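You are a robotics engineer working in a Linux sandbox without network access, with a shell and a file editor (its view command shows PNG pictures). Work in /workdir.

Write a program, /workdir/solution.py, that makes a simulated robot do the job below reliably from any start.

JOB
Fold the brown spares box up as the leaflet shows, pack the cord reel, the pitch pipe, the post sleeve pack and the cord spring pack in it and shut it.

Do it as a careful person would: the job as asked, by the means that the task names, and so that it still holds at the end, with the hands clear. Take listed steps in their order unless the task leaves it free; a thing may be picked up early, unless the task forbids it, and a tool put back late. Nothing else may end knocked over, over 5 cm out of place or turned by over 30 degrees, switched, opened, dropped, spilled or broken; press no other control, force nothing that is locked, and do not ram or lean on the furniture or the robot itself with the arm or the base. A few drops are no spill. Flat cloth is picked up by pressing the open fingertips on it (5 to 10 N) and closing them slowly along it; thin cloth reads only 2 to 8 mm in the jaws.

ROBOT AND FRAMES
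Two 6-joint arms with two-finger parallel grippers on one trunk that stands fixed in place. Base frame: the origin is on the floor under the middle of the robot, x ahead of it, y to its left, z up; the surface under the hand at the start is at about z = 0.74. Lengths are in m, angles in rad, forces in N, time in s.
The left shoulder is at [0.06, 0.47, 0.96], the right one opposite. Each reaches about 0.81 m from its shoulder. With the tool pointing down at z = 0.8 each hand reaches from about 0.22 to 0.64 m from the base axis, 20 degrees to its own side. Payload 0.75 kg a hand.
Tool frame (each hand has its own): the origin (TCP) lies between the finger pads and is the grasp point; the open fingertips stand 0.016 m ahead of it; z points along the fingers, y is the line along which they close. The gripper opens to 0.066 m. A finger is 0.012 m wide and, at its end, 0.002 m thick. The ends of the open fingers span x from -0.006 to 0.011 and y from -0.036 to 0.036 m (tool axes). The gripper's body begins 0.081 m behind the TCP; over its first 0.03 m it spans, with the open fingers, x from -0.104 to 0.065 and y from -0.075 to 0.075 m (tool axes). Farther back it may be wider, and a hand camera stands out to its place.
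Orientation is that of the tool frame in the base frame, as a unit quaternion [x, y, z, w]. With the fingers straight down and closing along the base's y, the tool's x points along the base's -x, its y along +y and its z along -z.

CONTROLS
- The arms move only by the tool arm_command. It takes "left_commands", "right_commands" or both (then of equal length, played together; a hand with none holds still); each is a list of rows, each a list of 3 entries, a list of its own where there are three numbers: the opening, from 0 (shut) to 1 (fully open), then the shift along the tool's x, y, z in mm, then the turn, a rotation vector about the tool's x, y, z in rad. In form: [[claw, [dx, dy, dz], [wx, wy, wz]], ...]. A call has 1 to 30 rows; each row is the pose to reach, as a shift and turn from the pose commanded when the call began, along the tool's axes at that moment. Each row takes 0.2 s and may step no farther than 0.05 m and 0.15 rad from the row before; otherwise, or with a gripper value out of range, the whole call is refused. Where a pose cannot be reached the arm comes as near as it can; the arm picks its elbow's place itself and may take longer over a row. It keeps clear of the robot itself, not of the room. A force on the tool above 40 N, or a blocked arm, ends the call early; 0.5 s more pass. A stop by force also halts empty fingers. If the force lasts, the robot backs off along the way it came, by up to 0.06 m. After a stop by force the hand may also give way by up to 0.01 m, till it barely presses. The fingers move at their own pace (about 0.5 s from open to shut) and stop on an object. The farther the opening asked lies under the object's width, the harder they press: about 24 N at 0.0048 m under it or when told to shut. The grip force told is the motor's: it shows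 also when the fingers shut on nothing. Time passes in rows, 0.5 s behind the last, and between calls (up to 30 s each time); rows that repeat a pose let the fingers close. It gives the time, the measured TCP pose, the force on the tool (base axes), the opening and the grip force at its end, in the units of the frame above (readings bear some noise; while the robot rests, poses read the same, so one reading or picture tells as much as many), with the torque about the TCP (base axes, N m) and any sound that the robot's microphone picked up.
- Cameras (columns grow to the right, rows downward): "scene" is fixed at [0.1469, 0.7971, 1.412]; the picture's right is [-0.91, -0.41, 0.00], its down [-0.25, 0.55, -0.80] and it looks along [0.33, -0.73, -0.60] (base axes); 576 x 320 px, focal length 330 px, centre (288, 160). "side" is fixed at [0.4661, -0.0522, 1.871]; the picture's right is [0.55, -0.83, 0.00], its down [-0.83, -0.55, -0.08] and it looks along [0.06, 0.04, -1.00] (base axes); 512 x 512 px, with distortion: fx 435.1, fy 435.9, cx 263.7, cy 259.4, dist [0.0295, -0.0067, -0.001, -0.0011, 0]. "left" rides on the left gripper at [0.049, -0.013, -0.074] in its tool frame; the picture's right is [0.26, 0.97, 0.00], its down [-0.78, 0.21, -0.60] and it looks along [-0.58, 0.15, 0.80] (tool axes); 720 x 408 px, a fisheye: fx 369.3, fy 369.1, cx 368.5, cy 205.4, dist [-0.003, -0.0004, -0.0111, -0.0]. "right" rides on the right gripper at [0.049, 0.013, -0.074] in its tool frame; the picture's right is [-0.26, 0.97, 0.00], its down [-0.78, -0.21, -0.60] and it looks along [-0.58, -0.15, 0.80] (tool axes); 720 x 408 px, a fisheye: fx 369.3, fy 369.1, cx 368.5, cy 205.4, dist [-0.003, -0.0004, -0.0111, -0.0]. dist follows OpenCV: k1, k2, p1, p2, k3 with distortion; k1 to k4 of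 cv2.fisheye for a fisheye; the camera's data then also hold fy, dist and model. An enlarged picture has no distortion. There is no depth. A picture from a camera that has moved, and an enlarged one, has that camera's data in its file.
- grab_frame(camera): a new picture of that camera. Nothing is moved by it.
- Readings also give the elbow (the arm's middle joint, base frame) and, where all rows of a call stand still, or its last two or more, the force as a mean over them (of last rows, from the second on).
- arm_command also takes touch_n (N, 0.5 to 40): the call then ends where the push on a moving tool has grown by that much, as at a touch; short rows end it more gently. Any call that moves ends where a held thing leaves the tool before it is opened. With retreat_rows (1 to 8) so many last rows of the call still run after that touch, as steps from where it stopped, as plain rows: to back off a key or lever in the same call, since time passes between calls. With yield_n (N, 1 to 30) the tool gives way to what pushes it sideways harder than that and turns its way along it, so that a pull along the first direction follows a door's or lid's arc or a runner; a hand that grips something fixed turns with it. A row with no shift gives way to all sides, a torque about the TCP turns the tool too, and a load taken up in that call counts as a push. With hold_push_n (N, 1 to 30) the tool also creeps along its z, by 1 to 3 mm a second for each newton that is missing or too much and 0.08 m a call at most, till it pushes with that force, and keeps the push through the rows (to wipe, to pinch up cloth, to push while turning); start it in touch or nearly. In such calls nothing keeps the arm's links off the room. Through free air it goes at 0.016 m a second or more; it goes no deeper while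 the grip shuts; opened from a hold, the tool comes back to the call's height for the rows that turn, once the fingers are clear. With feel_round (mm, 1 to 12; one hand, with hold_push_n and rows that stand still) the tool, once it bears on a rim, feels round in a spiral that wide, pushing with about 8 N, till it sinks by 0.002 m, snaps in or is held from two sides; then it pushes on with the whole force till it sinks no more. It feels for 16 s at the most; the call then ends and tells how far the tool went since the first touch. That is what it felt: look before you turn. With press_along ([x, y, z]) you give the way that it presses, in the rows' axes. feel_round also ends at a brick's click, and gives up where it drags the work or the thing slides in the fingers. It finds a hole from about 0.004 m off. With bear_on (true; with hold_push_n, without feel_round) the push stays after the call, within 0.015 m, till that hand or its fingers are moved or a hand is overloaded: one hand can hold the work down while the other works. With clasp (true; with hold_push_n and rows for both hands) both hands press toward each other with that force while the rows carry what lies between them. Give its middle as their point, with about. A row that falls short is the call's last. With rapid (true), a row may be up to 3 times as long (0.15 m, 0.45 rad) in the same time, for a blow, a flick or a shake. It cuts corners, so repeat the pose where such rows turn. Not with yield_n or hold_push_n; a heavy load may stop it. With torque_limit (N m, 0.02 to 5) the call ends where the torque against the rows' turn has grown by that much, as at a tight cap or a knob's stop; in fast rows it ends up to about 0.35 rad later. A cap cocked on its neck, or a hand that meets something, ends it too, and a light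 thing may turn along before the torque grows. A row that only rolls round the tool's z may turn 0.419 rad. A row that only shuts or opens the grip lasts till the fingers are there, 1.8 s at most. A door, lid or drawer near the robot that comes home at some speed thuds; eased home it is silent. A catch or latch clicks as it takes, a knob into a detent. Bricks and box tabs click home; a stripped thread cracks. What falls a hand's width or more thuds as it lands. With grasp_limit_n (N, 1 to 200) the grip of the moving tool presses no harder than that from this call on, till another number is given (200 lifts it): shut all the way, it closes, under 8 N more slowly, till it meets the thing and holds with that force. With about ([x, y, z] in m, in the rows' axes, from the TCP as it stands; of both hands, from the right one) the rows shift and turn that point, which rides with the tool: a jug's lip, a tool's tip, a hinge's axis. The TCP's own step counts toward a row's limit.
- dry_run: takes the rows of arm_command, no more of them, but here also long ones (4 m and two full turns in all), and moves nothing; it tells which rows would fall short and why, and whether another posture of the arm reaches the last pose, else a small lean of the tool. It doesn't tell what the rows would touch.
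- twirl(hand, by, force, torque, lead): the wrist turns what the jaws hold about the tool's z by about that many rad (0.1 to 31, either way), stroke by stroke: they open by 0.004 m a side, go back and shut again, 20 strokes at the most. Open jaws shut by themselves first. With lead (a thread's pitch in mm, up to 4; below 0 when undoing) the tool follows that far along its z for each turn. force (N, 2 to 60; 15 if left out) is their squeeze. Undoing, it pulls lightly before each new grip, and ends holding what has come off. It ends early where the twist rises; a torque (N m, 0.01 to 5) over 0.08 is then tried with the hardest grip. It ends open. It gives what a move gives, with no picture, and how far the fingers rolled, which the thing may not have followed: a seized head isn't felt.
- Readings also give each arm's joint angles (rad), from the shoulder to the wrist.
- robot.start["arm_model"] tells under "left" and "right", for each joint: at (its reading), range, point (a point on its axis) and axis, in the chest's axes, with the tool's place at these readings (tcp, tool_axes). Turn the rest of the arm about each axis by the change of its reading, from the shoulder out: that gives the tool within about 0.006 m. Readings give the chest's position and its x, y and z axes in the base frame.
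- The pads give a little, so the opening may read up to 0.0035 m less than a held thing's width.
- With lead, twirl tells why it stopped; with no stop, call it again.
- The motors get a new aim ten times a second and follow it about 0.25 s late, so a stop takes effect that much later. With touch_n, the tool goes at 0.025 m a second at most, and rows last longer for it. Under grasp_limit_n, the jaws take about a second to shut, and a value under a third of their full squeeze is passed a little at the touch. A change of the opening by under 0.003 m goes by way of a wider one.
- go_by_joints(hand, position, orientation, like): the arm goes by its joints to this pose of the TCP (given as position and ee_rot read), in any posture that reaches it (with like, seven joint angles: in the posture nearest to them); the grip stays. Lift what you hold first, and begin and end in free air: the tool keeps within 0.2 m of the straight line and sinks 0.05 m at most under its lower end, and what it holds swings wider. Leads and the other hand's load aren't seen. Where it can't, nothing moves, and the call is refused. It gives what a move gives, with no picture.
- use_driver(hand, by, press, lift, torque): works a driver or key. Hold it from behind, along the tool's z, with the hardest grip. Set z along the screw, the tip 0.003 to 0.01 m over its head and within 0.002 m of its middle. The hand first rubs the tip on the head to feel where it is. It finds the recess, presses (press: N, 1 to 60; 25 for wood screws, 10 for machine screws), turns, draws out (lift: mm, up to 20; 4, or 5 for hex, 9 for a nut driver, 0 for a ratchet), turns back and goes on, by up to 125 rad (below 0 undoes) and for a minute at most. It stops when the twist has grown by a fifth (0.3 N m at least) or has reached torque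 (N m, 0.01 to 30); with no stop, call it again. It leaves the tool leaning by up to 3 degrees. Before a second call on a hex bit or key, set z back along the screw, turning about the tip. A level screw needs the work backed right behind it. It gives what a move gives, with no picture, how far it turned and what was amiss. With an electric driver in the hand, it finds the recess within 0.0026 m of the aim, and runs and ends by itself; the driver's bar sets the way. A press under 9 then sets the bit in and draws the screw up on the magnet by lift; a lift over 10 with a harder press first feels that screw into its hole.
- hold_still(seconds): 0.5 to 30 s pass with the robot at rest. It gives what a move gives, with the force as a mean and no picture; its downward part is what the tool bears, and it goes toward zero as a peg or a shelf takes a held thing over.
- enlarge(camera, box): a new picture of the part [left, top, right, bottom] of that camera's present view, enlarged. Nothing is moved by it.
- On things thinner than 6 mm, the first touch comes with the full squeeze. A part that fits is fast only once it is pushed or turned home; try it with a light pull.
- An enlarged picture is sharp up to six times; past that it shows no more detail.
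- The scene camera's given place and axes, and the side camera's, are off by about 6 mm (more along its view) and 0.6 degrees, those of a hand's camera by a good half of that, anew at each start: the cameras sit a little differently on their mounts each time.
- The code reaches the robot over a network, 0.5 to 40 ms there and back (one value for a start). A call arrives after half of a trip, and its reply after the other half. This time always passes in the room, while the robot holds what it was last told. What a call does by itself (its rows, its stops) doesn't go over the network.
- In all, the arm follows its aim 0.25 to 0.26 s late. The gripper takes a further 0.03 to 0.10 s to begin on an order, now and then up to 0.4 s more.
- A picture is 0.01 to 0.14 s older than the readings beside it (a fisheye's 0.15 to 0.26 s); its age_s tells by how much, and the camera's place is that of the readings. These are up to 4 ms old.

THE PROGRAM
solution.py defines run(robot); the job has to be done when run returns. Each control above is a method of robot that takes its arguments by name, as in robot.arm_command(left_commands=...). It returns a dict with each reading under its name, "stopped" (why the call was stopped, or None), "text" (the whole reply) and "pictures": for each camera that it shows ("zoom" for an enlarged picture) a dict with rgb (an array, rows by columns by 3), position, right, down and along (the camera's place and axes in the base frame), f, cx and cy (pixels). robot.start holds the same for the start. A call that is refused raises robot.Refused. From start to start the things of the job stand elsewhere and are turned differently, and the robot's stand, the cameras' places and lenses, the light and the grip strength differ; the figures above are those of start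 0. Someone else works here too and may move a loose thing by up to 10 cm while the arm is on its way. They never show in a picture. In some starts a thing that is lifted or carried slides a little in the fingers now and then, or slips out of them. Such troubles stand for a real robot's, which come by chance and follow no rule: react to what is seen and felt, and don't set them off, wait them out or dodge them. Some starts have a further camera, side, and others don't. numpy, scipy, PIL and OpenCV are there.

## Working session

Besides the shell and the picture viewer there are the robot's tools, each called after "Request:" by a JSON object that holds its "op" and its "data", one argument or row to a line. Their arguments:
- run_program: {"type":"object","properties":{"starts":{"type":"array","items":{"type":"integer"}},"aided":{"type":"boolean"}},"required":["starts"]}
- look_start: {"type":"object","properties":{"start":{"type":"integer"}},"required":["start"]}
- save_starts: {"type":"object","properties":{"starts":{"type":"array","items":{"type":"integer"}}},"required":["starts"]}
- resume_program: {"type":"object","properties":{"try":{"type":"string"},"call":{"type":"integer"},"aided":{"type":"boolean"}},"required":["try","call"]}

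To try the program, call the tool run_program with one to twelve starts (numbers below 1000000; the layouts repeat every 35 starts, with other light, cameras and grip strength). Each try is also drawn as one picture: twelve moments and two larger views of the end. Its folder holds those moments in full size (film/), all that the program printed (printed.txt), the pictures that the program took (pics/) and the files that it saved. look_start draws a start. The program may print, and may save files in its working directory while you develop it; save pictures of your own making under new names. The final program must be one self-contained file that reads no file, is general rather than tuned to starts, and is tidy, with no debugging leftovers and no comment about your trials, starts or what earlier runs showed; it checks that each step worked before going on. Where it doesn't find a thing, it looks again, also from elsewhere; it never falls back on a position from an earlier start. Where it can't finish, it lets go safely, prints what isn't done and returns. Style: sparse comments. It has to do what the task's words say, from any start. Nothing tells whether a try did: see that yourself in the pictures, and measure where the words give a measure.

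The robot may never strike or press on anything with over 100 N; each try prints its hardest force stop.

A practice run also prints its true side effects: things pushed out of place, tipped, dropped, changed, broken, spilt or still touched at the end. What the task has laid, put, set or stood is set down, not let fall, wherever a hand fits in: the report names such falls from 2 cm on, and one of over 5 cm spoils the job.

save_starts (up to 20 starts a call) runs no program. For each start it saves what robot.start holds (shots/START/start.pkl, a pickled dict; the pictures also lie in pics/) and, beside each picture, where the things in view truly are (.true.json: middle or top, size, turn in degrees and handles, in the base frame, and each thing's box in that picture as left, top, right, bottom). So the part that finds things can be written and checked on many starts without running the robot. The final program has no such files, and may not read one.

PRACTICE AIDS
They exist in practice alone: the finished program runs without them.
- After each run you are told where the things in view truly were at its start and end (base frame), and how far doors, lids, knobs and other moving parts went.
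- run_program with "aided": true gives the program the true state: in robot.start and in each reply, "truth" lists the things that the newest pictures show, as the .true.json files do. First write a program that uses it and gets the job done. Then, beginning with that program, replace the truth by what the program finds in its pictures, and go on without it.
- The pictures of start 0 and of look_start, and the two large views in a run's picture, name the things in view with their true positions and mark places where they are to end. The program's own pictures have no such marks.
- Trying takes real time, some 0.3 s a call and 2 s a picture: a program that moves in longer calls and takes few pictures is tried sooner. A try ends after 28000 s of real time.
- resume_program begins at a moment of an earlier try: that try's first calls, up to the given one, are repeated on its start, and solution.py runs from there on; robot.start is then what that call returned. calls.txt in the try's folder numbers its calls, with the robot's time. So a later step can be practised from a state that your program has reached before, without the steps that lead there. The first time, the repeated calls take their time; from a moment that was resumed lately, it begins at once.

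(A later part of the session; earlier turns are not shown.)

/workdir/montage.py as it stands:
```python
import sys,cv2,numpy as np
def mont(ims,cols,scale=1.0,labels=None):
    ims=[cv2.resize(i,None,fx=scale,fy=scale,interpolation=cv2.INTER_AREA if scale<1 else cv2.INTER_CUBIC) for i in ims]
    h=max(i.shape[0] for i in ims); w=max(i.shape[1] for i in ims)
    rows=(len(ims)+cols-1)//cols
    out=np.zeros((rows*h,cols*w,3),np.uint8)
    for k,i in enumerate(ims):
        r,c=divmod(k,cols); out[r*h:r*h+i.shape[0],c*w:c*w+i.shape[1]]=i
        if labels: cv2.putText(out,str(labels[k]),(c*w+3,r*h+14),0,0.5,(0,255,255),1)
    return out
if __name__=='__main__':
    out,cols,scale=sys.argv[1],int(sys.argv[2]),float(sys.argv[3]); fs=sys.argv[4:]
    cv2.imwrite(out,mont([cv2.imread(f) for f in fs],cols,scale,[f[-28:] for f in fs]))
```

View /workdir/v/m.png

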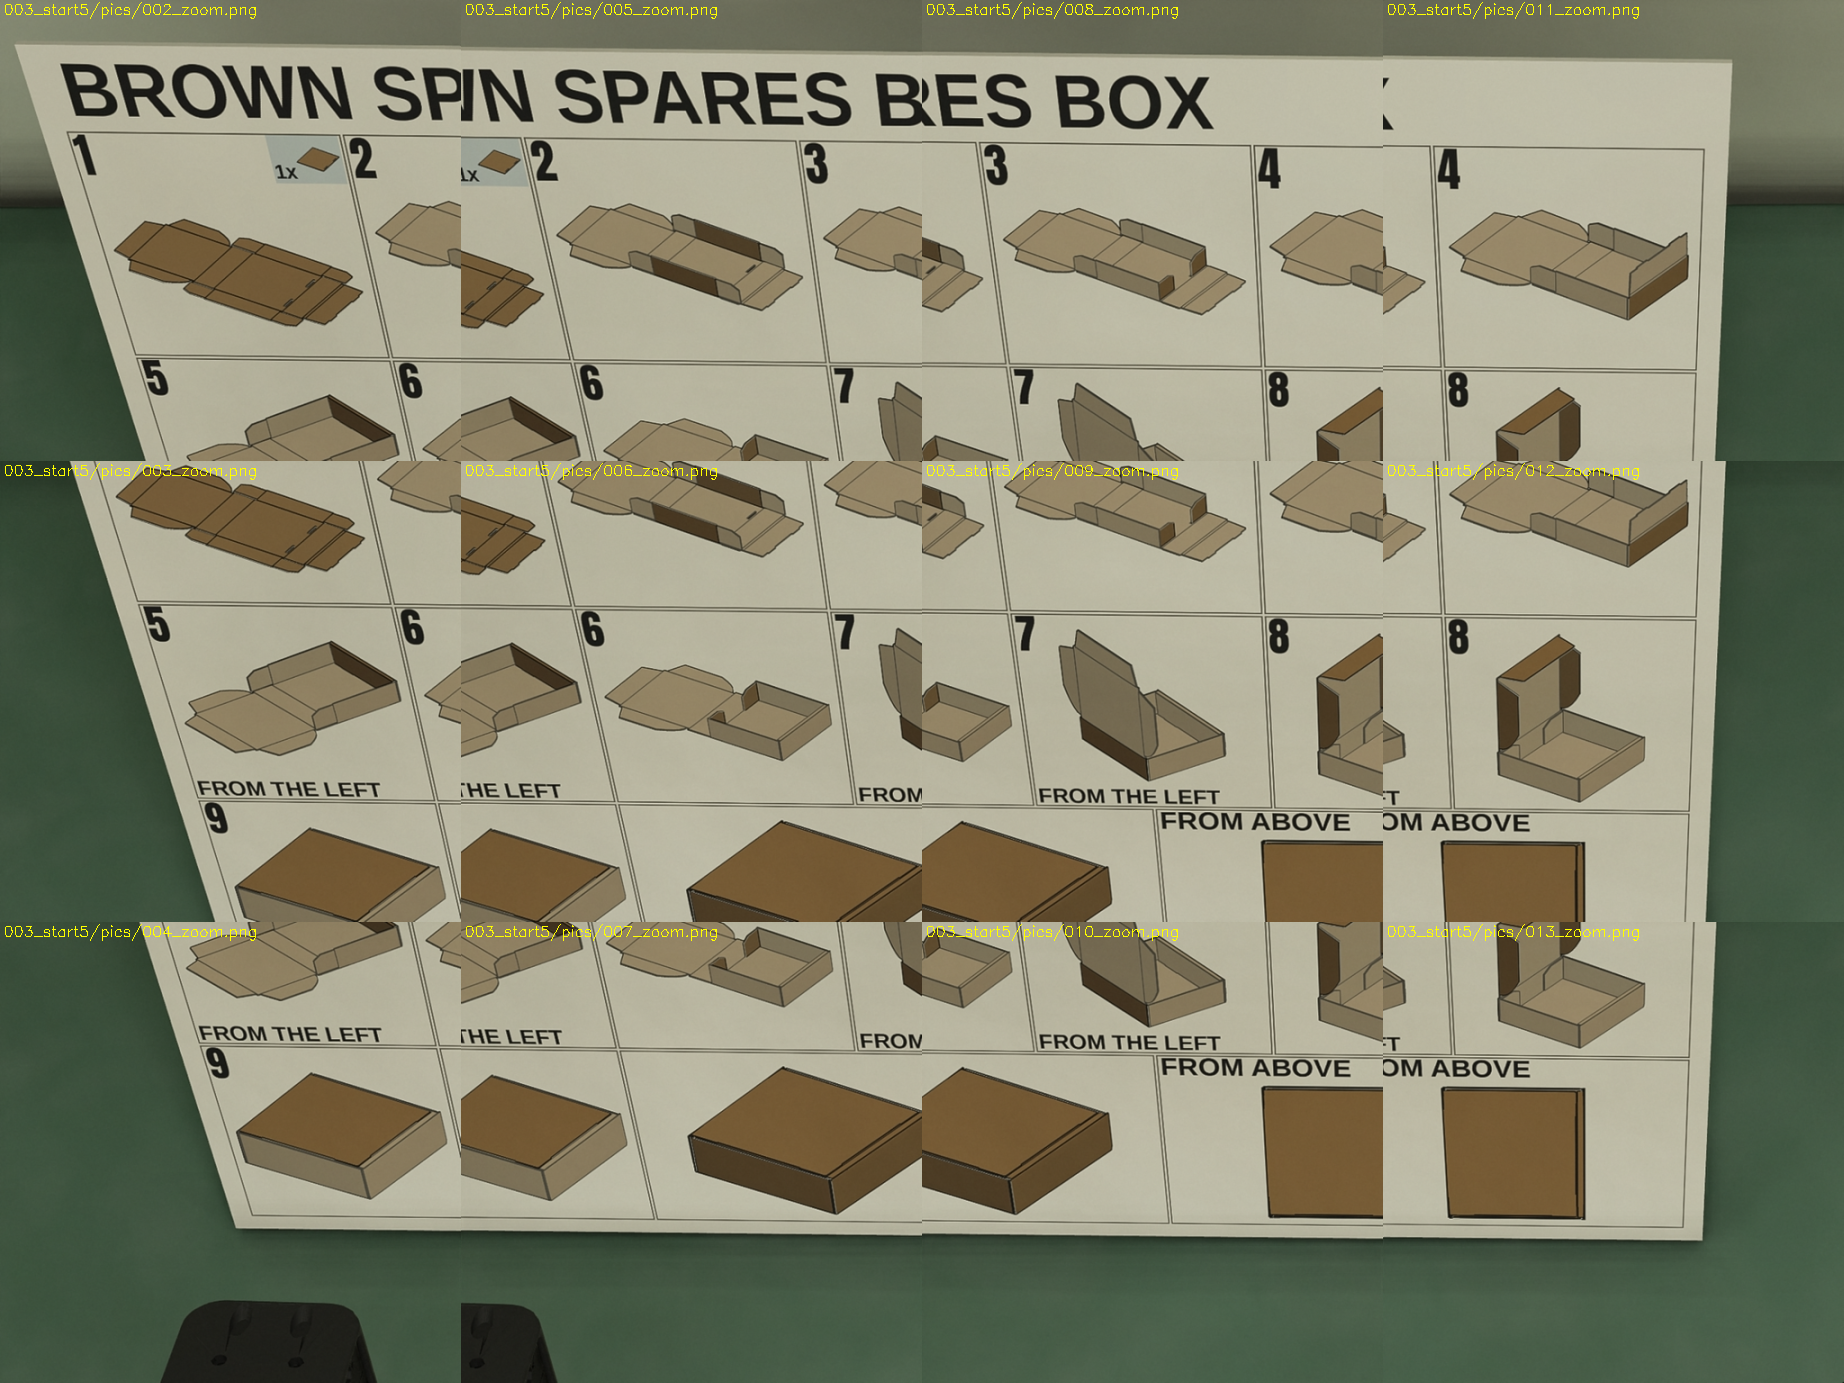

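```bash
mkdir -p /workdir/dev; cd /workdir; cat > dev/lib0.py <<'E'
import numpy as np, cv2, pickle, time
from scipy.spatial.transform import Rotation as Rot
np.set_printoptions(precision=4,suppress=True,linewidth=160)
A=np.array
def unit(v): v=np.asarray(v,float); return v/np.linalg.norm(v)
def rv(v): return Rot.from_rotvec(v).as_matrix()
def lg(R): return Rot.from_matrix(R).as_rotvec()
def rz(a): return rv([0,0,a])
DOWN=np.diag([-1.,1,-1])
def frame(z,y):
    z=unit(z); y=np.asarray(y,float); y=unit(y-z*(y@z)); return np.c_[np.cross(y,z),y,z]
class Bot:
    def __init__(s,robot,state=None):
        s.r=robot; s.last=robot.start; s.n=0
        s.cmd={h:s.pose(h) for h in('left','right')}; s.grip={h:min(1,s.last[h+'_grip_width']/0.066) for h in('left','right')}
        s.truth={}; s.upd(robot.start)
    def upd(s,r):
        for t in r.get('truth',[]) or []: s.truth[t['name'].replace('brown spares box ','')]=t
        if 'left_position' in r or 'right_position' in r: s.last={**s.last,**r}
        return r
    def pose(s,h): return A(s.last[h+'_position'],float),Rot.from_quat(s.last[h+'_ee_rot']).as_matrix()
    def call(s,name,**k):
        s.n+=1
        return s.upd(getattr(s.r,name)(**k))
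    def play(s,paths,step=0.03,turn=0.12,hold=0,**kw):
        """paths: hand -> list of (p,R,grip) way points; equal lengths"""
        cur={h:(*s.cmd[h],s.grip[h]) for h in paths}; rows={h:[] for h in paths}
        for k in range(len(next(iter(paths.values())))):
            n=1; tg={}
            for h in paths:
                p,R,g=paths[h][k]; p=cur[h][0] if p is None else A(p,float); R=cur[h][1] if R is None else R; g=cur[h][2] if g is None else g
                tg[h]=(p,R,g); n=max(n,int(np.ceil(np.linalg.norm(p-cur[h][0])/step)),int(np.ceil(np.linalg.norm(lg(cur[h][1].T@R))/turn)))
            for h in paths:
                w=lg(cur[h][1].T@tg[h][1])
                for i in range(1,n+1): rows[h].append((cur[h][0]+(tg[h][0]-cur[h][0])*i/n,cur[h][1]@rv(w*i/n),tg[h][2]))
            cur=tg
        for h in rows: rows[h]+=[rows[h][-1]]*hold
        N=len(next(iter(rows.values())))
        for a in range(0,N,20):
            arg={}
            for h in rows:
                p0,R0=s.cmd[h]
                arg[h+'_commands']=[[float(g),(R0.T@(p-p0)*1000).tolist(),lg(R0.T@R).tolist()] for p,R,g in rows[h][a:a+20]]
            r=s.call('arm_command',**arg,**kw)
            for h in rows:
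                p,R,g=rows[h][a:a+20][-1]; s.cmd[h]=(p,R); s.grip[h]=g
            if r['stopped']:
                print('STOP',r['stopped'])
                for h in rows: s.cmd[h]=s.pose(h)
                break
        return r
    def go(s,h,p=None,R=None,g=None,**kw): return s.play({h:[(p,R,g)]},**kw)
    def show(s,h,tag=''):
        p,R=s.pose(h); c,C=s.cmd[h]
        print(tag,h,'t',s.last['clock'],'p',p,'err mm',((p-c)*1000).round(1),'deg',np.degrees(lg(R@C.T)).round(1),'F',s.last[h+'_contact_force'],'w',s.last[h+'_grip_width'])
    def angles(s): return {k:t['now'] for k,t in s.truth.items() if 'now' in t}
E
cat > solution.py <<'E'
import sys; sys.path.insert(0,'/workdir/dev')
from lib0 import *
def run(robot):
    b=Bot(robot)
    t=time.time()
    r=b.play({'left':[([0.3,0.5,1.05],DOWN,1)],'right':[([0.3,-0.5,1.05],DOWN,1)]})
    print(time.time()-t); print(r['text']); print(list(r), list(r['pictures']))
    b.show('left'); b.show('right')
    r=b.call('grab_frame',camera='side'); print(r['text'],list(r))
    for box in ([120,180,380,360],[120,180,220,280],[120,250,220,350],[220,180,320,280],[220,250,320,350],[290,180,390,280],[290,250,390,350]):
        t=time.time(); b.call('enlarge',camera='side',box=box); print(time.time()-t)
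    r=b.go('left',[0.42,0.2,0.85],DOWN); b.show('left'); print(r['text'])
    r=b.call('go_by_joints',hand='left',position=[0.42,0.2,0.85],orientation=[0,1,0,0]); print(r['text'])
    r=b.call('dry_run',left_commands=[[1,[-400,0,0],[0,0,0]]]); print(r['text'],list(r))
    r=b.go('left',[0.42,0.2,0.80],DOWN,0); b.show('left')
    r=b.go('left',[0.42,0.2,0.74],DOWN,0,touch_n=3); b.show('left'); print(r['text'])
    r=b.go('left',None,None,0); b.show('left')
E
```

```text
(no output)
```

Request:
{"op": "run_program", "data": {
  "starts": [5],
  "aided": true
}}

```text
start 5: the program ran to its end; ended at 12 s after 15 calls; force stops 0; side effects: none; picture: runs/004_start5/film.png
truly, at the start (base frame, m): brown spares box middle [0.419, 0.119, 0.741], turned -172.0 degrees; cord reel middle [0.348, 0.378, 0.751], turned 176.0 degrees; brown spares box inside top [0.419, 0.117, 0.743], turned -172.0 degrees; pitch pipe middle [0.539, 0.362, 0.749], turned -23.0 degrees; post sleeve pack middle [0.317, -0.304, 0.75], turned -81.0 degrees; cord spring pack middle [0.388, -0.306, 0.749], turned -107.0 degrees; brown spares box right lid wing middle [0.34, -0.117, 0.741], turned to 0.0 degrees (shut 90.0, open 0.0); brown spares box right back ear middle [0.314, -0.009, 0.741], turned to 0.0 degrees (shut 90.0, open 0.0); brown spares box lid middle [0.45, -0.098, 0.741], turned to 0.0 degrees (shut 90.0, open 0.0); brown spares box back wall middle [0.435, 0.008, 0.741], turned to -0.0 degrees (shut 90.0, open 0.0); brown spares box front wall middle [0.403, 0.23, 0.741], turned to -0.0 degrees (shut 90.0, open 0.0); brown spares box wall top middle [0.398, 0.259, 0.741], turned to -0.0 degrees (shut 90.0, open 0.0); brown spares box right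 front ear middle [0.282, 0.213, 0.741], turned to -0.0 degrees (shut 90.0, open 0.0); brown spares box inner wall middle [0.394, 0.287, 0.741], turned to -0.0 degrees (shut 90.0, open 0.0); brown spares box lid flap middle [0.465, -0.199, 0.741], turned to 0.0 degrees (shut 90.0, open 0.0); brown spares box right side middle [0.298, 0.102, 0.741], turned to 0.0 degrees (shut 90.0, open 0.0)
truly, at the end (base frame, m): brown spares box middle [0.419, 0.119, 0.742], turned -172.0 degrees; cord reel middle [0.348, 0.378, 0.751], turned 176.0 degrees; brown spares box inside top [0.419, 0.117, 0.743], turned -172.0 degrees; pitch pipe middle [0.539, 0.362, 0.749], turned -23.0 degrees; post sleeve pack middle [0.317, -0.304, 0.75], turned -81.0 degrees; cord spring pack middle [0.388, -0.306, 0.749], turned -107.0 degrees; brown spares box front wall middle [0.403, 0.23, 0.742], turned to 0.0 degrees (shut 90.0, open 0.0); brown spares box wall top middle [0.399, 0.259, 0.742], turned to -0.0 degrees (shut 90.0, open 0.0); brown spares box inner wall middle [0.395, 0.287, 0.742], turned to -0.0 degrees (shut 90.0, open 0.0); brown spares box left front ear middle [0.524, 0.248, 0.742], turned to 0.0 degrees (shut 90.0, open 0.0); brown spares box right front ear middle [0.282, 0.213, 0.742], turned to 0.0 degrees (shut 90.0, open 0.0); brown spares box left side middle [0.54, 0.136, 0.742], turned to 0.0 degrees (shut 90.0, open 0.0); brown spares box right side middle [0.298, 0.101, 0.742], turned to 0.0 degrees (shut 90.0, open 0.0); brown spares box back wall middle [0.435, 0.008, 0.742], turned to -0.0 degrees (shut 90.0, open 0.0); brown spares box left back ear middle [0.556, 0.026, 0.742], turned to -0.0 degrees (shut 90.0, open 0.0); brown spares box right back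 ear middle [0.314, -0.009, 0.742], turned to -0.0 degrees (shut 90.0, open 0.0)
truly, parts that move: brown spares box right lid wing turns from 90 (shut) to 0 (open) degrees: 0 at the start, 0 to 0 on the way, 0 at the end; brown spares box right back ear turns from 90 (shut) to 0 (open) degrees: 0 at the start, 0 to 0 on the way, -0 at the end; brown spares box lid turns from 90 (shut) to 0 (open) degrees: 0 at the start, 0 to 0 on the way, 0 at the end; brown spares box back wall turns from 90 (shut) to 0 (open) degrees: -0 at the start, -0 to -0 on the way, -0 at the end; brown spares box front wall turns from 90 (shut) to 0 (open) degrees: -0 at the start, -0 to -0 on the way, 0 at the end; brown spares box wall top turns from 90 (shut) to 0 (open) degrees: -0 at the start, -0 to -0 on the way, -0 at the end; brown spares box right front ear turns from 90 (shut) to 0 (open) degrees: -0 at the start, -0 to -0 on the way, 0 at the end; brown spares box inner wall turns from 90 (shut) to 0 (open) degrees: -0 at the start, -0 to -0 on the way, -0 at the end
]
chest position: [-0.0, -0.0001, 0.96]
chest axes: [[1.0, 0.0, 0.0], [0.0, 1.0, 0.0], [0.0, 0.0, 1.0]]
clock: 7.6
left_position: [0.4198, 0.2012, 0.8485]
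left_ee_rot: [0.0, 1.0, 0.001, -0.002]
left_contact_force: [0.4, -0.6, 3.0]
left_ft_torque: [0.08, 0.18, 0.03]
left_grip_width: 0.0659
left_finger_force: 0.0
left_joint angles: [0.641, 0.476, 0.0, 1.621, 0.002, 1.047, 0.639]
left_elbow: [0.213, 0.3561, 1.1992]
right_position: [0.2987, -0.501, 1.0447]
right_ee_rot: [0.001, 1.0, 0.009, -0.005]
right_contact_force: [3.9, 0.6, -0.6]
right_ft_torque: [-0.05, -0.19, -0.03]
right_grip_width: 0.0659
right_finger_force: 0.1
right_joint angles: [-0.143, -0.38, 0.0, 2.005, 0.016, 1.529, -0.141]
right_elbow: [0.0041, -0.4619, 1.2609]
chest position: [-0.0, -0.0001, 0.96]
chest axes: [[1.0, 0.0, 0.0], [0.0, 1.0, 0.0], [0.0, 0.0, 1.0]]
left hand would fall short: row 1 (row 1: joint 2 at its end (1 is at the shoulder); short by 0.225 m and 0.0 rad; no clear posture reaches the last pose from here) ['stopped', 'text', 'left hand would fall short', 'truth', 'pictures']
 left t 8.5 p [0.4187 0.2017 0.7997] err mm [-1.3  1.7 -0.3] deg [0.3 0.3 0. ] F [1.3, -0.8, 3.6] w 0.0
STOP stopped in row 3 (left hand): the force on the tool changed by as much as was asked; the commanded pose now lies on the row's line, as far along as the tool got
 left t 11.1 p [0.4194 0.2012 0.7591] err mm [0. 0. 0.] deg [0. 0. 0.] F [-2.7, 2.3, 0.6] w 0.0
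clock: 11.1
left_position: [0.4194, 0.2012, 0.7591]
left_ee_rot: [0.0, 1.0, 0.002, -0.001]
left_contact_force: [-2.7, 2.3, 0.6]
left_ft_torque: [-0.12, -0.18, -0.02]
left_grip_width: 0.0
left_finger_force: 16.0
left_joint angles: [0.644, 0.651, 0.0, 1.665, -0.002, 0.831, 0.644]
left_elbow: [0.243, 0.332, 1.1621]
right_position: [0.2984, -0.5011, 1.0448]
right_ee_rot: [0.001, 1.0, 0.009, -0.005]
right_contact_force: [-1.7, -0.5, -0.9]
right_ft_torque: [0.04, -0.12, 0.03]
right_grip_width: 0.0659
right_finger_force: 0.0
right_joint angles: [-0.143, -0.38, 0.0, 2.005, 0.016, 1.531, -0.143]
right_elbow: [0.0041, -0.4619, 1.2609]
left joints allow a turn about the tool's z of: [3.665, -2.269]
chest position: [-0.0, -0.0001, 0.96]
chest axes: [[1.0, 0.0, 0.0], [0.0, 1.0, 0.0], [0.0, 0.0, 1.0]]
stopped in row 3 (left hand): the force on the tool changed by as much as was asked; the commanded pose now lies on the row's line, as far along as the tool got
 left t 11.8 p [0.4194 0.2012 0.7591] err mm [0. 0. 0.] deg [ 0.1 -0.  -0. ] F [-2.6, 2.1, 0.0] w 0.0
```

```bash
cd /workdir; head -60 runs/004_start5/printed.txt | cut -c1-700; ls runs/004_start5/pics | grep png; cat runs/004_start5/calls.txt
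```

```text
2.0275464057922363
clock: 3.6
left_position: [0.3028, 0.5006, 1.0475]
left_ee_rot: [0.0, 1.0, -0.004, -0.004]
left_contact_force: [6.1, 0.7, 0.8]
left_ft_torque: [0.04, -0.18, 0.05]
left_grip_width: 0.0659
left_finger_force: 0.1
left_joint angles: [-0.131, -0.37, 0.0, 1.988, 0.007, 1.534, -0.133]
left_elbow: [0.007, 0.4628, 1.261]
right_position: [0.2998, -0.5, 1.0449]
right_ee_rot: [-0.001, 1.0, 0.008, -0.004]
right_contact_force: [5.5, -0.8, 0.8]
right_ft_torque: [-0.05, -0.2, 0.02]
right_grip_width: 0.0659
right_finger_force: 0.1
right_joint angles: [-0.136, -0.379, 0.0, 2.005, 0.016, 1.527, -0.14]
right_elbow: [0.005, -0.4621, 1.2612]
left joints allow a turn about the tool's z of: [2.793, -3.142]
right joints allow a turn about the tool's z of: [3.142, -2.793]
chest position: [-0.0, -0.0001, 0.96]
chest axes: [[1.0, 0.0, 0.0], [0.0, 1.0, 0.0], [0.0, 0.0, 1.0]]
['stopped', 'text', 'clock', 'left_position', 'left_ee_rot', 'left_contact_force', 'left_ft_torque', 'left_grip_width', 'left_finger_force', 'left_joint angles', 'left_elbow', 'right_position', 'right_ee_rot', 'right_contact_force', 'right_ft_torque', 'right_grip_width', 'right_finger_force', 'right_joint angles', 'right_elbow', "left joints allow a turn about the tool's z of", "right joints allow a turn about the tool's z of", 'chest position', 'chest axes', 'truth', 'pictures'] []
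 left t 3.6 p [0.3028 0.5006 1.0475] err mm [ 2.8  0.6 -2.5] deg [-0.5  0.5  0. ] F [6.1, 0.7, 0.8] w 0.0659
 right t 3.6 p [ 0.2998 -0.5     1.0449] err mm [-0.2  0.  -5.1] deg [0.9 0.5 0.1] F [5.5, -0.8, 0.8] w 0.0659
taken ['stopped', 'text', 'taken', 'truth', 'pictures']
1.0240139961242676
0.9438529014587402
0.8224742412567139
0.9989650249481201
0.8533871173858643
0.8802976608276367
0.8043889999389648
 left t 6.9 p [0.4179 0.2027 0.8544] err mm [-2.1  2.7  4.4] deg [-0.   0.3  0. ] F [-5.5, 4.2, 0.5] w 0.0659
clock: 6.9
left_position: [0.4179, 0.2027, 0.8544]
left_ee_rot: [0.0, 1.0, 0.0, -0.003]
left_contact_force: [-5.5, 4.2, 0.5]
left_ft_torque: [0.07, 0.21, -0.03]
left_grip_width: 0.0659
left_finger_force: 0.0
left_joint angles: [0.641, 0.461, 0.0, 1.627, 0.003, 1.059, 0.637]
left_elbow: [0.21, 0.3591, 1.2021]
right_position: [0.2988, -0.501, 1.0447]
right_ee_rot: [0.001, 1.0, 0.009, -0.005]
right_contact_force: [4.5, -0.3, 0.3]
right_ft_torque: [-0.07, -0.15, 0.0]
right_grip_width: 0.0659
right_finger_force: 0.0
right_joint angles: [-0.141, -0.38, 0.0, 2.005, 0.016, 1.529, -0.141]
right_elbow: [0.005, -0.4621, 1.2612]
left joints allow a turn about the tool's z of: [3.665, -2.269]
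chest position: [-0.0, -0.0001, 0.96]
chest axes: [[1.0, 0.0, 0.0], [0.0, 1.0, 0.0], [0.0, 0.0, 1.0]]
clock: 7.6
left_position: [0.4198, 0.2012, 0.8485]
left_ee_rot: [0.0, 1.0, 0.001, -0.002]
left_contact_force: [0.4, -0.6, 3.0]
left_ft_torque: [0.08, 0.18, 0.03]
left_grip_width: 0.0659
000_left.png
000_right.png
000_scene.png
000_side.png
002_side.png
003_zoom.png
004_zoom.png
005_zoom.png
006_zoom.png
007_zoom.png
008_zoom.png
009_zoom.png
1 3.6 s arm_command
2 3.6 s grab_frame
3 3.6 s enlarge
4 3.6 s enlarge
5 3.7 s enlarge
6 3.7 s enlarge
7 3.7 s enlarge
8 3.7 s enlarge
9 3.8 s enlarge
10 6.9 s arm_command
11 7.6 s go_by_joints
12 7.6 s dry_run
13 8.5 s arm_command
14 11.1 s arm_command
15 11.8 s arm_command
```

View /workdir/runs/004_start5/film.png

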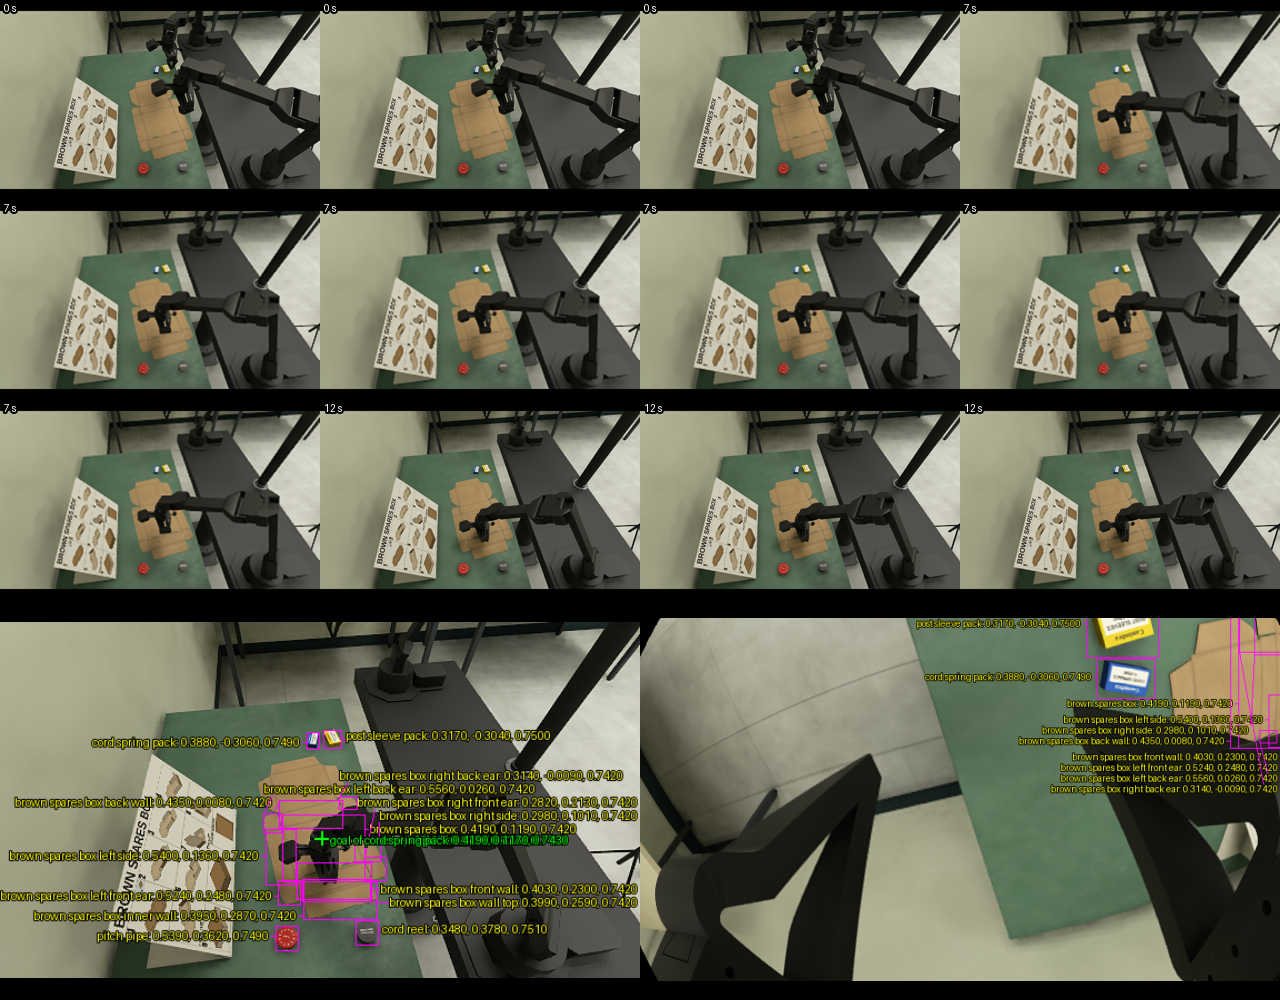

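```bash
cd /workdir; cat > dev/cam.py <<'E'
import numpy as np, cv2, json
A=np.array
def load(png):
    c=json.load(open(png[:-4]+'.json')); c['rgb']=cv2.imread(png)[:,:,::-1].copy(); return c
def axes(c): 
    M=np.c_[c['right'],c['down'],c['along']]; u,_,vt=np.linalg.svd(M); return u@vt
def proj_cam(c,X):
    f=c['f']; fy=c.get('fy',f); m=c.get('model')
    if m=='fisheye':
        r=np.hypot(X[...,0],X[...,1])+1e-12; th=np.arctan2(r,X[...,2]); k=c['dist']; t2=th*th
        d=th*(1+t2*(k[0]+t2*(k[1]+t2*(k[2]+t2*k[3]))))/r; x=X[...,0]*d; y=X[...,1]*d
    else:
        x=X[...,0]/X[...,2]; y=X[...,1]/X[...,2]
        if m=='radial':
            k1,k2,p1,p2,k3=c['dist']; r2=x*x+y*y; q=1+r2*(k1+r2*(k2+r2*k3))
            x,y=x*q+2*p1*x*y+p2*(r2+2*x*x),y*q+p1*(r2+2*y*y)+2*p2*x*y
    return np.stack([f*x+c['cx'],fy*y+c['cy']],-1)
def proj(c,P): return proj_cam(c,(A(P)-A(c['position']))@axes(c))
def ortho(c,origin,yaw,xr,yr,res,z=0.743):
    xs=np.arange(xr[0],xr[1],res); ys=np.arange(yr[1],yr[0],-res); X,Y=np.meshgrid(xs,ys)
    ca,sa=np.cos(yaw),np.sin(yaw)
    P=np.stack([origin[0]+ca*X-sa*Y,origin[1]+sa*X+ca*Y,np.full_like(X,z)],-1)
    uv=proj(c,P).astype(np.float32)
    return cv2.remap(c['rgb'],uv[...,0],uv[...,1],cv2.INTER_CUBIC)
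E
python3 - <<'E'
import sys; sys.path.insert(0,'/workdir/dev')
from cam import *
out=None
for i in [3,4,5,6,7,8,9]:
    c=load(f'/workdir/runs/004_start5/pics/{i:03d}_zoom.png')
    o=ortho(c,(0.419,0.119),np.radians(-172+90),(-0.22,0.37),(-0.17,0.17),0.0003)
    if out is None: out=o
    else:
        m=cv2.erode((o.sum(2)>0).astype(np.uint8),np.ones((7,7)))>0; out[m]=o[m]
cv2.imwrite('/workdir/v/o.png',out[:,:,::-1]); print(out.shape)
E
```

```text
(1134, 1967, 3)
```

View /workdir/v/o.png

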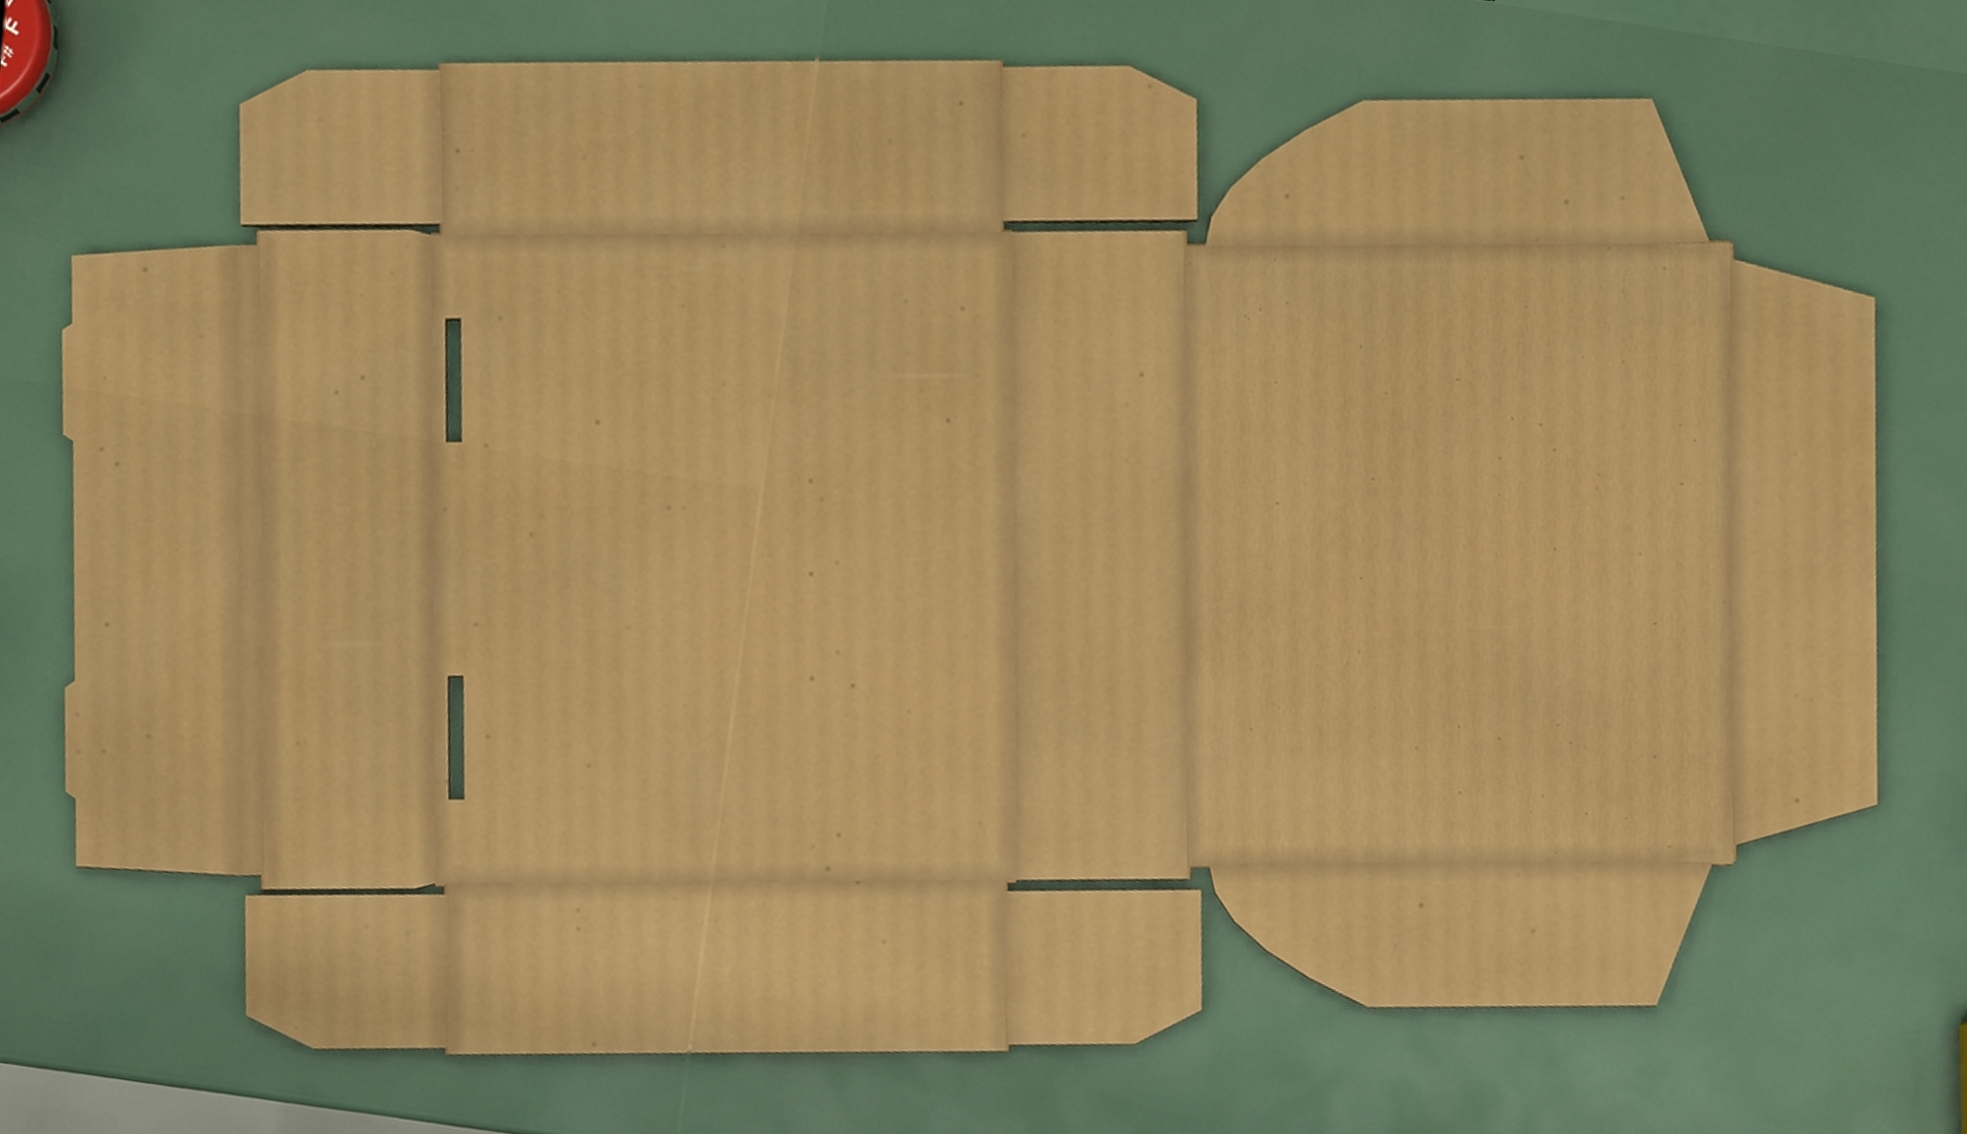

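```bash
cd /workdir; python3 - <<'E'
import json,glob,numpy as np,collections
np.set_printoptions(precision=2,suppress=True)
acc=collections.defaultdict(list)
for s in range(35):
    th={}
    for f in glob.glob(f'shots/{s}/pics/*.true.json'):
        for t in json.load(open(f))['things']: th[t['name'].replace('brown spares box ','')]=t
    c=np.array(th['brown spares box']['centre'])
    d=np.array(th['lid']['centre'])-np.array(th['inner wall']['centre']) if 'lid' in th else np.array(th['back wall']['centre'])-np.array(th['front wall']['centre'])
    ey=d/np.linalg.norm(d); ex=np.cross(ey,[0,0,1]); R=np.c_[ex,ey,[0,0,1]]
    for n,t in th.items():
        if 'pivot' in t:
            acc[n].append(np.r_[(np.array(t['pivot'])-c)@R,(np.array(t['centre'])-c)@R,(np.array(t.get('handles',[t['centre']])[0])-c)@R,np.array(t['axis'])@R/1000]*1000)
for n,v in sorted(acc.items()): print(f'{n:18s}',len(v),np.mean(v,0))
E
python3 - <<'E'
import numpy as np
# outline pixels of the ortho picture -> box frame
px={'tab0':(63,330),'iw tip':(72,256),'iw root':(257,245),'fw':(257,231),'fw root':(432,234),'ear tip low':(241,224),'ear tip':(240,104),'ear ch':(307,70),'ear root':(440,70),'side':(440,63),'side b':(1002,61),'bear root':(1002,67),'bear ch':(1130,66),'bear tip':(1196,99),'bear low':(1197,219),'bw':(1186,231),'lid':(1190,244),'w0':(1207,243),'w1':(1211,217),'w2':(1231,187),'w3':(1262,159),'w4':(1307,129),'w5':(1363,100),'w6':(1652,99),'w7':(1709,241),'lid e':(1732,241),'fl0':(1733,259),'fl1':(1875,297),'slot0':(445,319),'slot1':(461,442),'tab1':(63,434),'tabr0':(72,323),'tabr1':(73,441)}
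a=np.array([440,63.]);b=np.array([446,1054.]);c=np.array([1002,61.]);d=np.array([1009,1051.])
mid=(a+b+c+d)/4; ex=(a+c-b-d); W=np.linalg.norm(ex)/2; ex/=2*W; ey=np.array([-ex[1],ex[0]]); 
print(W*0.3,mid,ey)
for k,p in px.items(): print(k,np.round(np.array([(p-mid)@ex,(p-mid)@ey])*0.3*0.99,1))
E
```

```text
297.1563982148121 [724.25 557.25] [ 0.99997847 -0.0065622 ]
tab0 [  68.8 -195.9]
iw tip [  90.7 -193.1]
iw root [  93.6 -138.2]
fw [  97.8 -138.1]
fw root [ 96.6 -86.2]
ear tip low [  99.9 -142.9]
ear tip [ 135.6 -142.9]
ear ch [ 145.5 -123. ]
ear root [145.3 -83.5]
side [147.3 -83.5]
side b [146.8  83.5]
bear root [145.1  83.4]
bear ch [145.1 121.5]
bear tip [135.2 141. ]
bear low [ 99.5 141.1]
bw [ 96.  137.8]
lid [ 92.1 138.9]
w0 [ 92.4 144. ]
w1 [100.1 145.2]
w2 [109.  151.2]
w3 [117.2 160.5]
w4 [126.1 173.9]
w5 [134.6 190.6]
w6 [134.3 276.4]
w7 [ 92.  293.1]
lid e [ 92.  299.9]
fl0 [ 86.6 300.2]
fl1 [ 75.  342.3]
slot0 [ 71.3 -82.5]
slot1 [ 34.7 -78. ]
tab1 [  37.9 -196.1]
tabr0 [  70.8 -193.3]
tabr1 [  35.8 -193.2]Traceback (most recent call last):
  File "<stdin>", line 9, in <module>
KeyError: 'inner wall'
```

```bash
cd /workdir; python3 - <<'E'
import json,glob,numpy as np,collections
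np.set_printoptions(precision=1,suppress=True,linewidth=150)
acc=collections.defaultdict(list)
for s in range(35):
    th={}
    for f in glob.glob(f'shots/{s}/pics/*.true.json'):
        for t in json.load(open(f))['things']: th[t['name'].replace('brown spares box ','')]=t
    c=np.array(th['brown spares box']['centre'])
    if 'lid' not in th or 'front wall' not in th: continue
    d=np.array(th['lid']['centre'])-np.array(th['front wall']['centre'])
    ey=d/np.linalg.norm(d); ex=np.cross(ey,[0,0,1]); R=np.c_[ex,ey,[0,0,1]]
    for n,t in th.items():
        if 'pivot' in t:
            acc[n].append(np.r_[(np.array(t['pivot'])-c)@R,(np.array(t['centre'])-c)@R,(np.array(t.get('handles',[t['centre']])[0])-c)@R,np.array(t['axis'])@R/1000]*1000)
for n,v in sorted(acc.items()): print(f'{n:18s}',len(v),np.mean(v,0))
E
```

```text
back wall          28 [  0.1  86.6   0.    0.  112.3   0.    0.  112.3   0.    1.   -0.    0. ]
front wall         29 [  -0.1  -86.7    0.    -0.  -112.2    0.    -0.  -112.2    0.    -1.     0.     0. ]
inner wall         26 [  -0.  -144.3    0.     0.  -169.7    0.     0.  -186.7    0.    -1.     0.     0. ]
left back ear      10 [-122.6   83.3    0.  -122.1  111.8    0.  -111.6  133.8    0.     1.    -0.     0. ]
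left front ear     17 [-122.8  -83.     0.  -122.  -112.5    0.  -111.7 -135.2    0.    -1.    -0.     0. ]
left lid wing      11 [ -92.   219.3    0.  -111.7  222.5    0.  -126.9  234.4    0.     0.     1.     0. ]
left side          5 [ -96.5   -0.1    0.  -122.3    0.2    0.  -122.3    0.2    0.    -0.     1.     0. ]
lid                29 [  0.  137.5   0.   -0.  219.3   0.   -0.  219.3   0.    1.   -0.    0. ]
lid flap           16 [ -0.  300.5   0.    0.1 321.6   0.    0.  335.6   0.    1.    0.    0. ]
right back ear     25 [122.9  83.2   0.  122.  111.7   0.  117.9 133.5   0.    1.   -0.    0. ]
right front ear    25 [ 122.7  -83.4    0.   122.  -112.5    0.   117.7 -135.3    0.    -1.     0.     0. ]
right lid wing     21 [ 92.  219.2   0.  111.9 222.5   0.  127.  234.3   0.   -0.   -1.    0. ]
right side         21 [ 96.5   0.    0.  122.1  -0.    0.  122.1  -0.    0.   -0.   -1.    0. ]
wall top           27 [  -0.1 -137.5    0.    -0.1 -141.2    0.    -0.1 -141.2    0.    -1.     0.     0. ]
```

```bash
cd /workdir; cat >> dev/lib0.py <<'E'
def boxframe(b):
    t=b.truth['brown spares box']; c=A(t['centre']); c[2]=0.74
    return c,rz(np.radians(t['yaw']))
def tilt_tool(dirn,tilt,roll=0):
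    """tool leaning so that the fingers point along dirn by tilt (deg) from straight down; roll 0: y horizontal, camera below; 90: y in the vertical plane"""
    d=unit([dirn[0],dirn[1],0]); t=np.radians(tilt); z=d*np.sin(t)+A([0,0,-np.cos(t)])
    return frame(z,np.cross([0,0,1],d))@rz(np.radians(roll))
E
cat > solution.py <<'E'
import sys; sys.path.insert(0,'/workdir/dev')
from lib0 import *
def run(robot):
    b=Bot(robot)
    RL=tilt_tool([1,0,0],0); 
    r=b.play({'left':[([0.35,0.1,0.9],RL,1)],'right':[([0.35,-0.15,0.92],tilt_tool([0,1,0],55),1)]})
    b.show('left'); b.show('right')
    def shot():
        b.call('grab_frame',camera='right')
        b.call('grab_frame',camera='left')
        b.call('enlarge',camera='scene',box=[190,70,330,210])
    shot()
    b.go('left',None,tilt_tool([0,-1,0],0),1); shot()
    b.go('left',None,None,0,hold=3); shot()
    b.go('left',None,tilt_tool([0.5,-1,0],0),0); shot()
E
```

```text
(no output)
```

Request:
{"op": "run_program", "data": {
  "starts": [5]
}}

```text
start 5: the program ran to its end; ended at 10 s after 16 calls; force stops 0; side effects: none; picture: runs/005_start5/film.png
truly, at the start (base frame, m): brown spares box middle [0.419, 0.119, 0.741], turned -172.0 degrees; cord reel middle [0.348, 0.378, 0.751], turned 176.0 degrees; brown spares box inside top [0.419, 0.117, 0.743], turned -172.0 degrees; pitch pipe middle [0.539, 0.362, 0.749], turned -23.0 degrees; post sleeve pack middle [0.317, -0.304, 0.75], turned -81.0 degrees; cord spring pack middle [0.388, -0.306, 0.749], turned -107.0 degrees; brown spares box right lid wing middle [0.34, -0.117, 0.741], turned to 0.0 degrees (shut 90.0, open 0.0); brown spares box right back ear middle [0.314, -0.009, 0.741], turned to 0.0 degrees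 (shut 90.0, open 0.0); brown spares box lid middle [0.45, -0.098, 0.741], turned to 0.0 degrees (shut 90.0, open 0.0); brown spares box back wall middle [0.435, 0.008, 0.741], turned to -0.0 degrees (shut 90.0, open 0.0); brown spares box front wall middle [0.403, 0.23, 0.741], turned to -0.0 degrees (shut 90.0, open 0.0); brown spares box wall top middle [0.398, 0.259, 0.741], turned to -0.0 degrees (shut 90.0, open 0.0); brown spares box right front ear middle [0.282, 0.213, 0.741], turned to -0.0 degrees (shut 90.0, open 0.0); brown spares box inner wall middle [0.394, 0.287, 0.741], turned to -0.0 degrees (shut 90.0, open 0.0); brown spares box lid flap middle [0.465, -0.199, 0.741], turned to 0.0 degrees (shut 90.0, open 0.0); brown spares box right side middle [0.298, 0.102, 0.741], turned to 0.0 degrees (shut 90.0, open 0.0)
truly, at the end (base frame, m): brown spares box middle [0.419, 0.119, 0.741], turned -172.0 degrees; cord reel middle [0.348, 0.378, 0.751], turned 176.0 degrees; brown spares box inside top [0.419, 0.117, 0.743], turned -172.0 degrees; pitch pipe middle [0.539, 0.362, 0.749], turned -23.0 degrees; post sleeve pack middle [0.317, -0.304, 0.75], turned -81.0 degrees; cord spring pack middle [0.388, -0.306, 0.749], turned -107.0 degrees; brown spares box right side middle [0.298, 0.102, 0.741], turned to 0.0 degrees (shut 90.0, open 0.0); brown spares box right lid wing middle [0.34, -0.117, 0.741], turned to 0.0 degrees (shut 90.0, open 0.0); brown spares box right back ear middle [0.314, -0.009, 0.741], turned to 0.0 degrees (shut 90.0, open 0.0); brown spares box back wall middle [0.435, 0.008, 0.741], turned to -0.0 degrees (shut 90.0, open 0.0); brown spares box right front ear middle [0.282, 0.213, 0.741], turned to -0.0 degrees (shut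 90.0, open 0.0); brown spares box front wall middle [0.403, 0.23, 0.741], turned to -0.0 degrees (shut 90.0, open 0.0); brown spares box lid middle [0.45, -0.098, 0.741], turned to 0.0 degrees (shut 90.0, open 0.0); brown spares box lid flap middle [0.465, -0.199, 0.741], turned to 0.0 degrees (shut 90.0, open 0.0); brown spares box wall top middle [0.398, 0.259, 0.741], turned to -0.0 degrees (shut 90.0, open 0.0); brown spares box inner wall middle [0.394, 0.287, 0.741], turned to -0.0 degrees (shut 90.0, open 0.0)
truly, parts that move: brown spares box right lid wing turns from 90 (shut) to 0 (open) degrees: 0 at the start, 0 to 0 on the way, 0 at the end; brown spares box right back ear turns from 90 (shut) to 0 (open) degrees: 0 at the start, 0 to 0 on the way, 0 at the end; brown spares box lid turns from 90 (shut) to 0 (open) degrees: 0 at the start, 0 to 0 on the way, 0 at the end; brown spares box back wall turns from 90 (shut) to 0 (open) degrees: -0 at the start, -0 to -0 on the way, -0 at the end; brown spares box front wall turns from 90 (shut) to 0 (open) degrees: -0 at the start, -0 to -0 on the way, -0 at the end; brown spares box wall top turns from 90 (shut) to 0 (open) degrees: -0 at the start, -0 to -0 on the way, -0 at the end; brown spares box right front ear turns from 90 (shut) to 0 (open) degrees: -0 at the start, -0 to -0 on the way, -0 at the end; brown spares box inner wall turns from 90 (shut) to 0 (open) degrees: -0 at the start, -0 to -0 on the way, -0 at the end
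 left t 3.8 p [0.3494 0.1037 0.9031] err mm [-0.6  3.7  3.1] deg [0.2 0.3 0. ] F [-5.4, 7.1, -1.1] w 0.0659
 right t 3.8 p [ 0.3503 -0.1481  0.9279] err mm [0.3 1.9 7.9] deg [ 0.6 -1.1 -0.1] F [1.4, 1.1, 3.0] w 0.0659
```

```bash
cd /workdir; d=$(ls -d runs/* | tail -1); python3 montage.py v/m.png 3 0.9 $(ls $d/pics/*.png | grep -v 000_)
```

```text
(no output)
```

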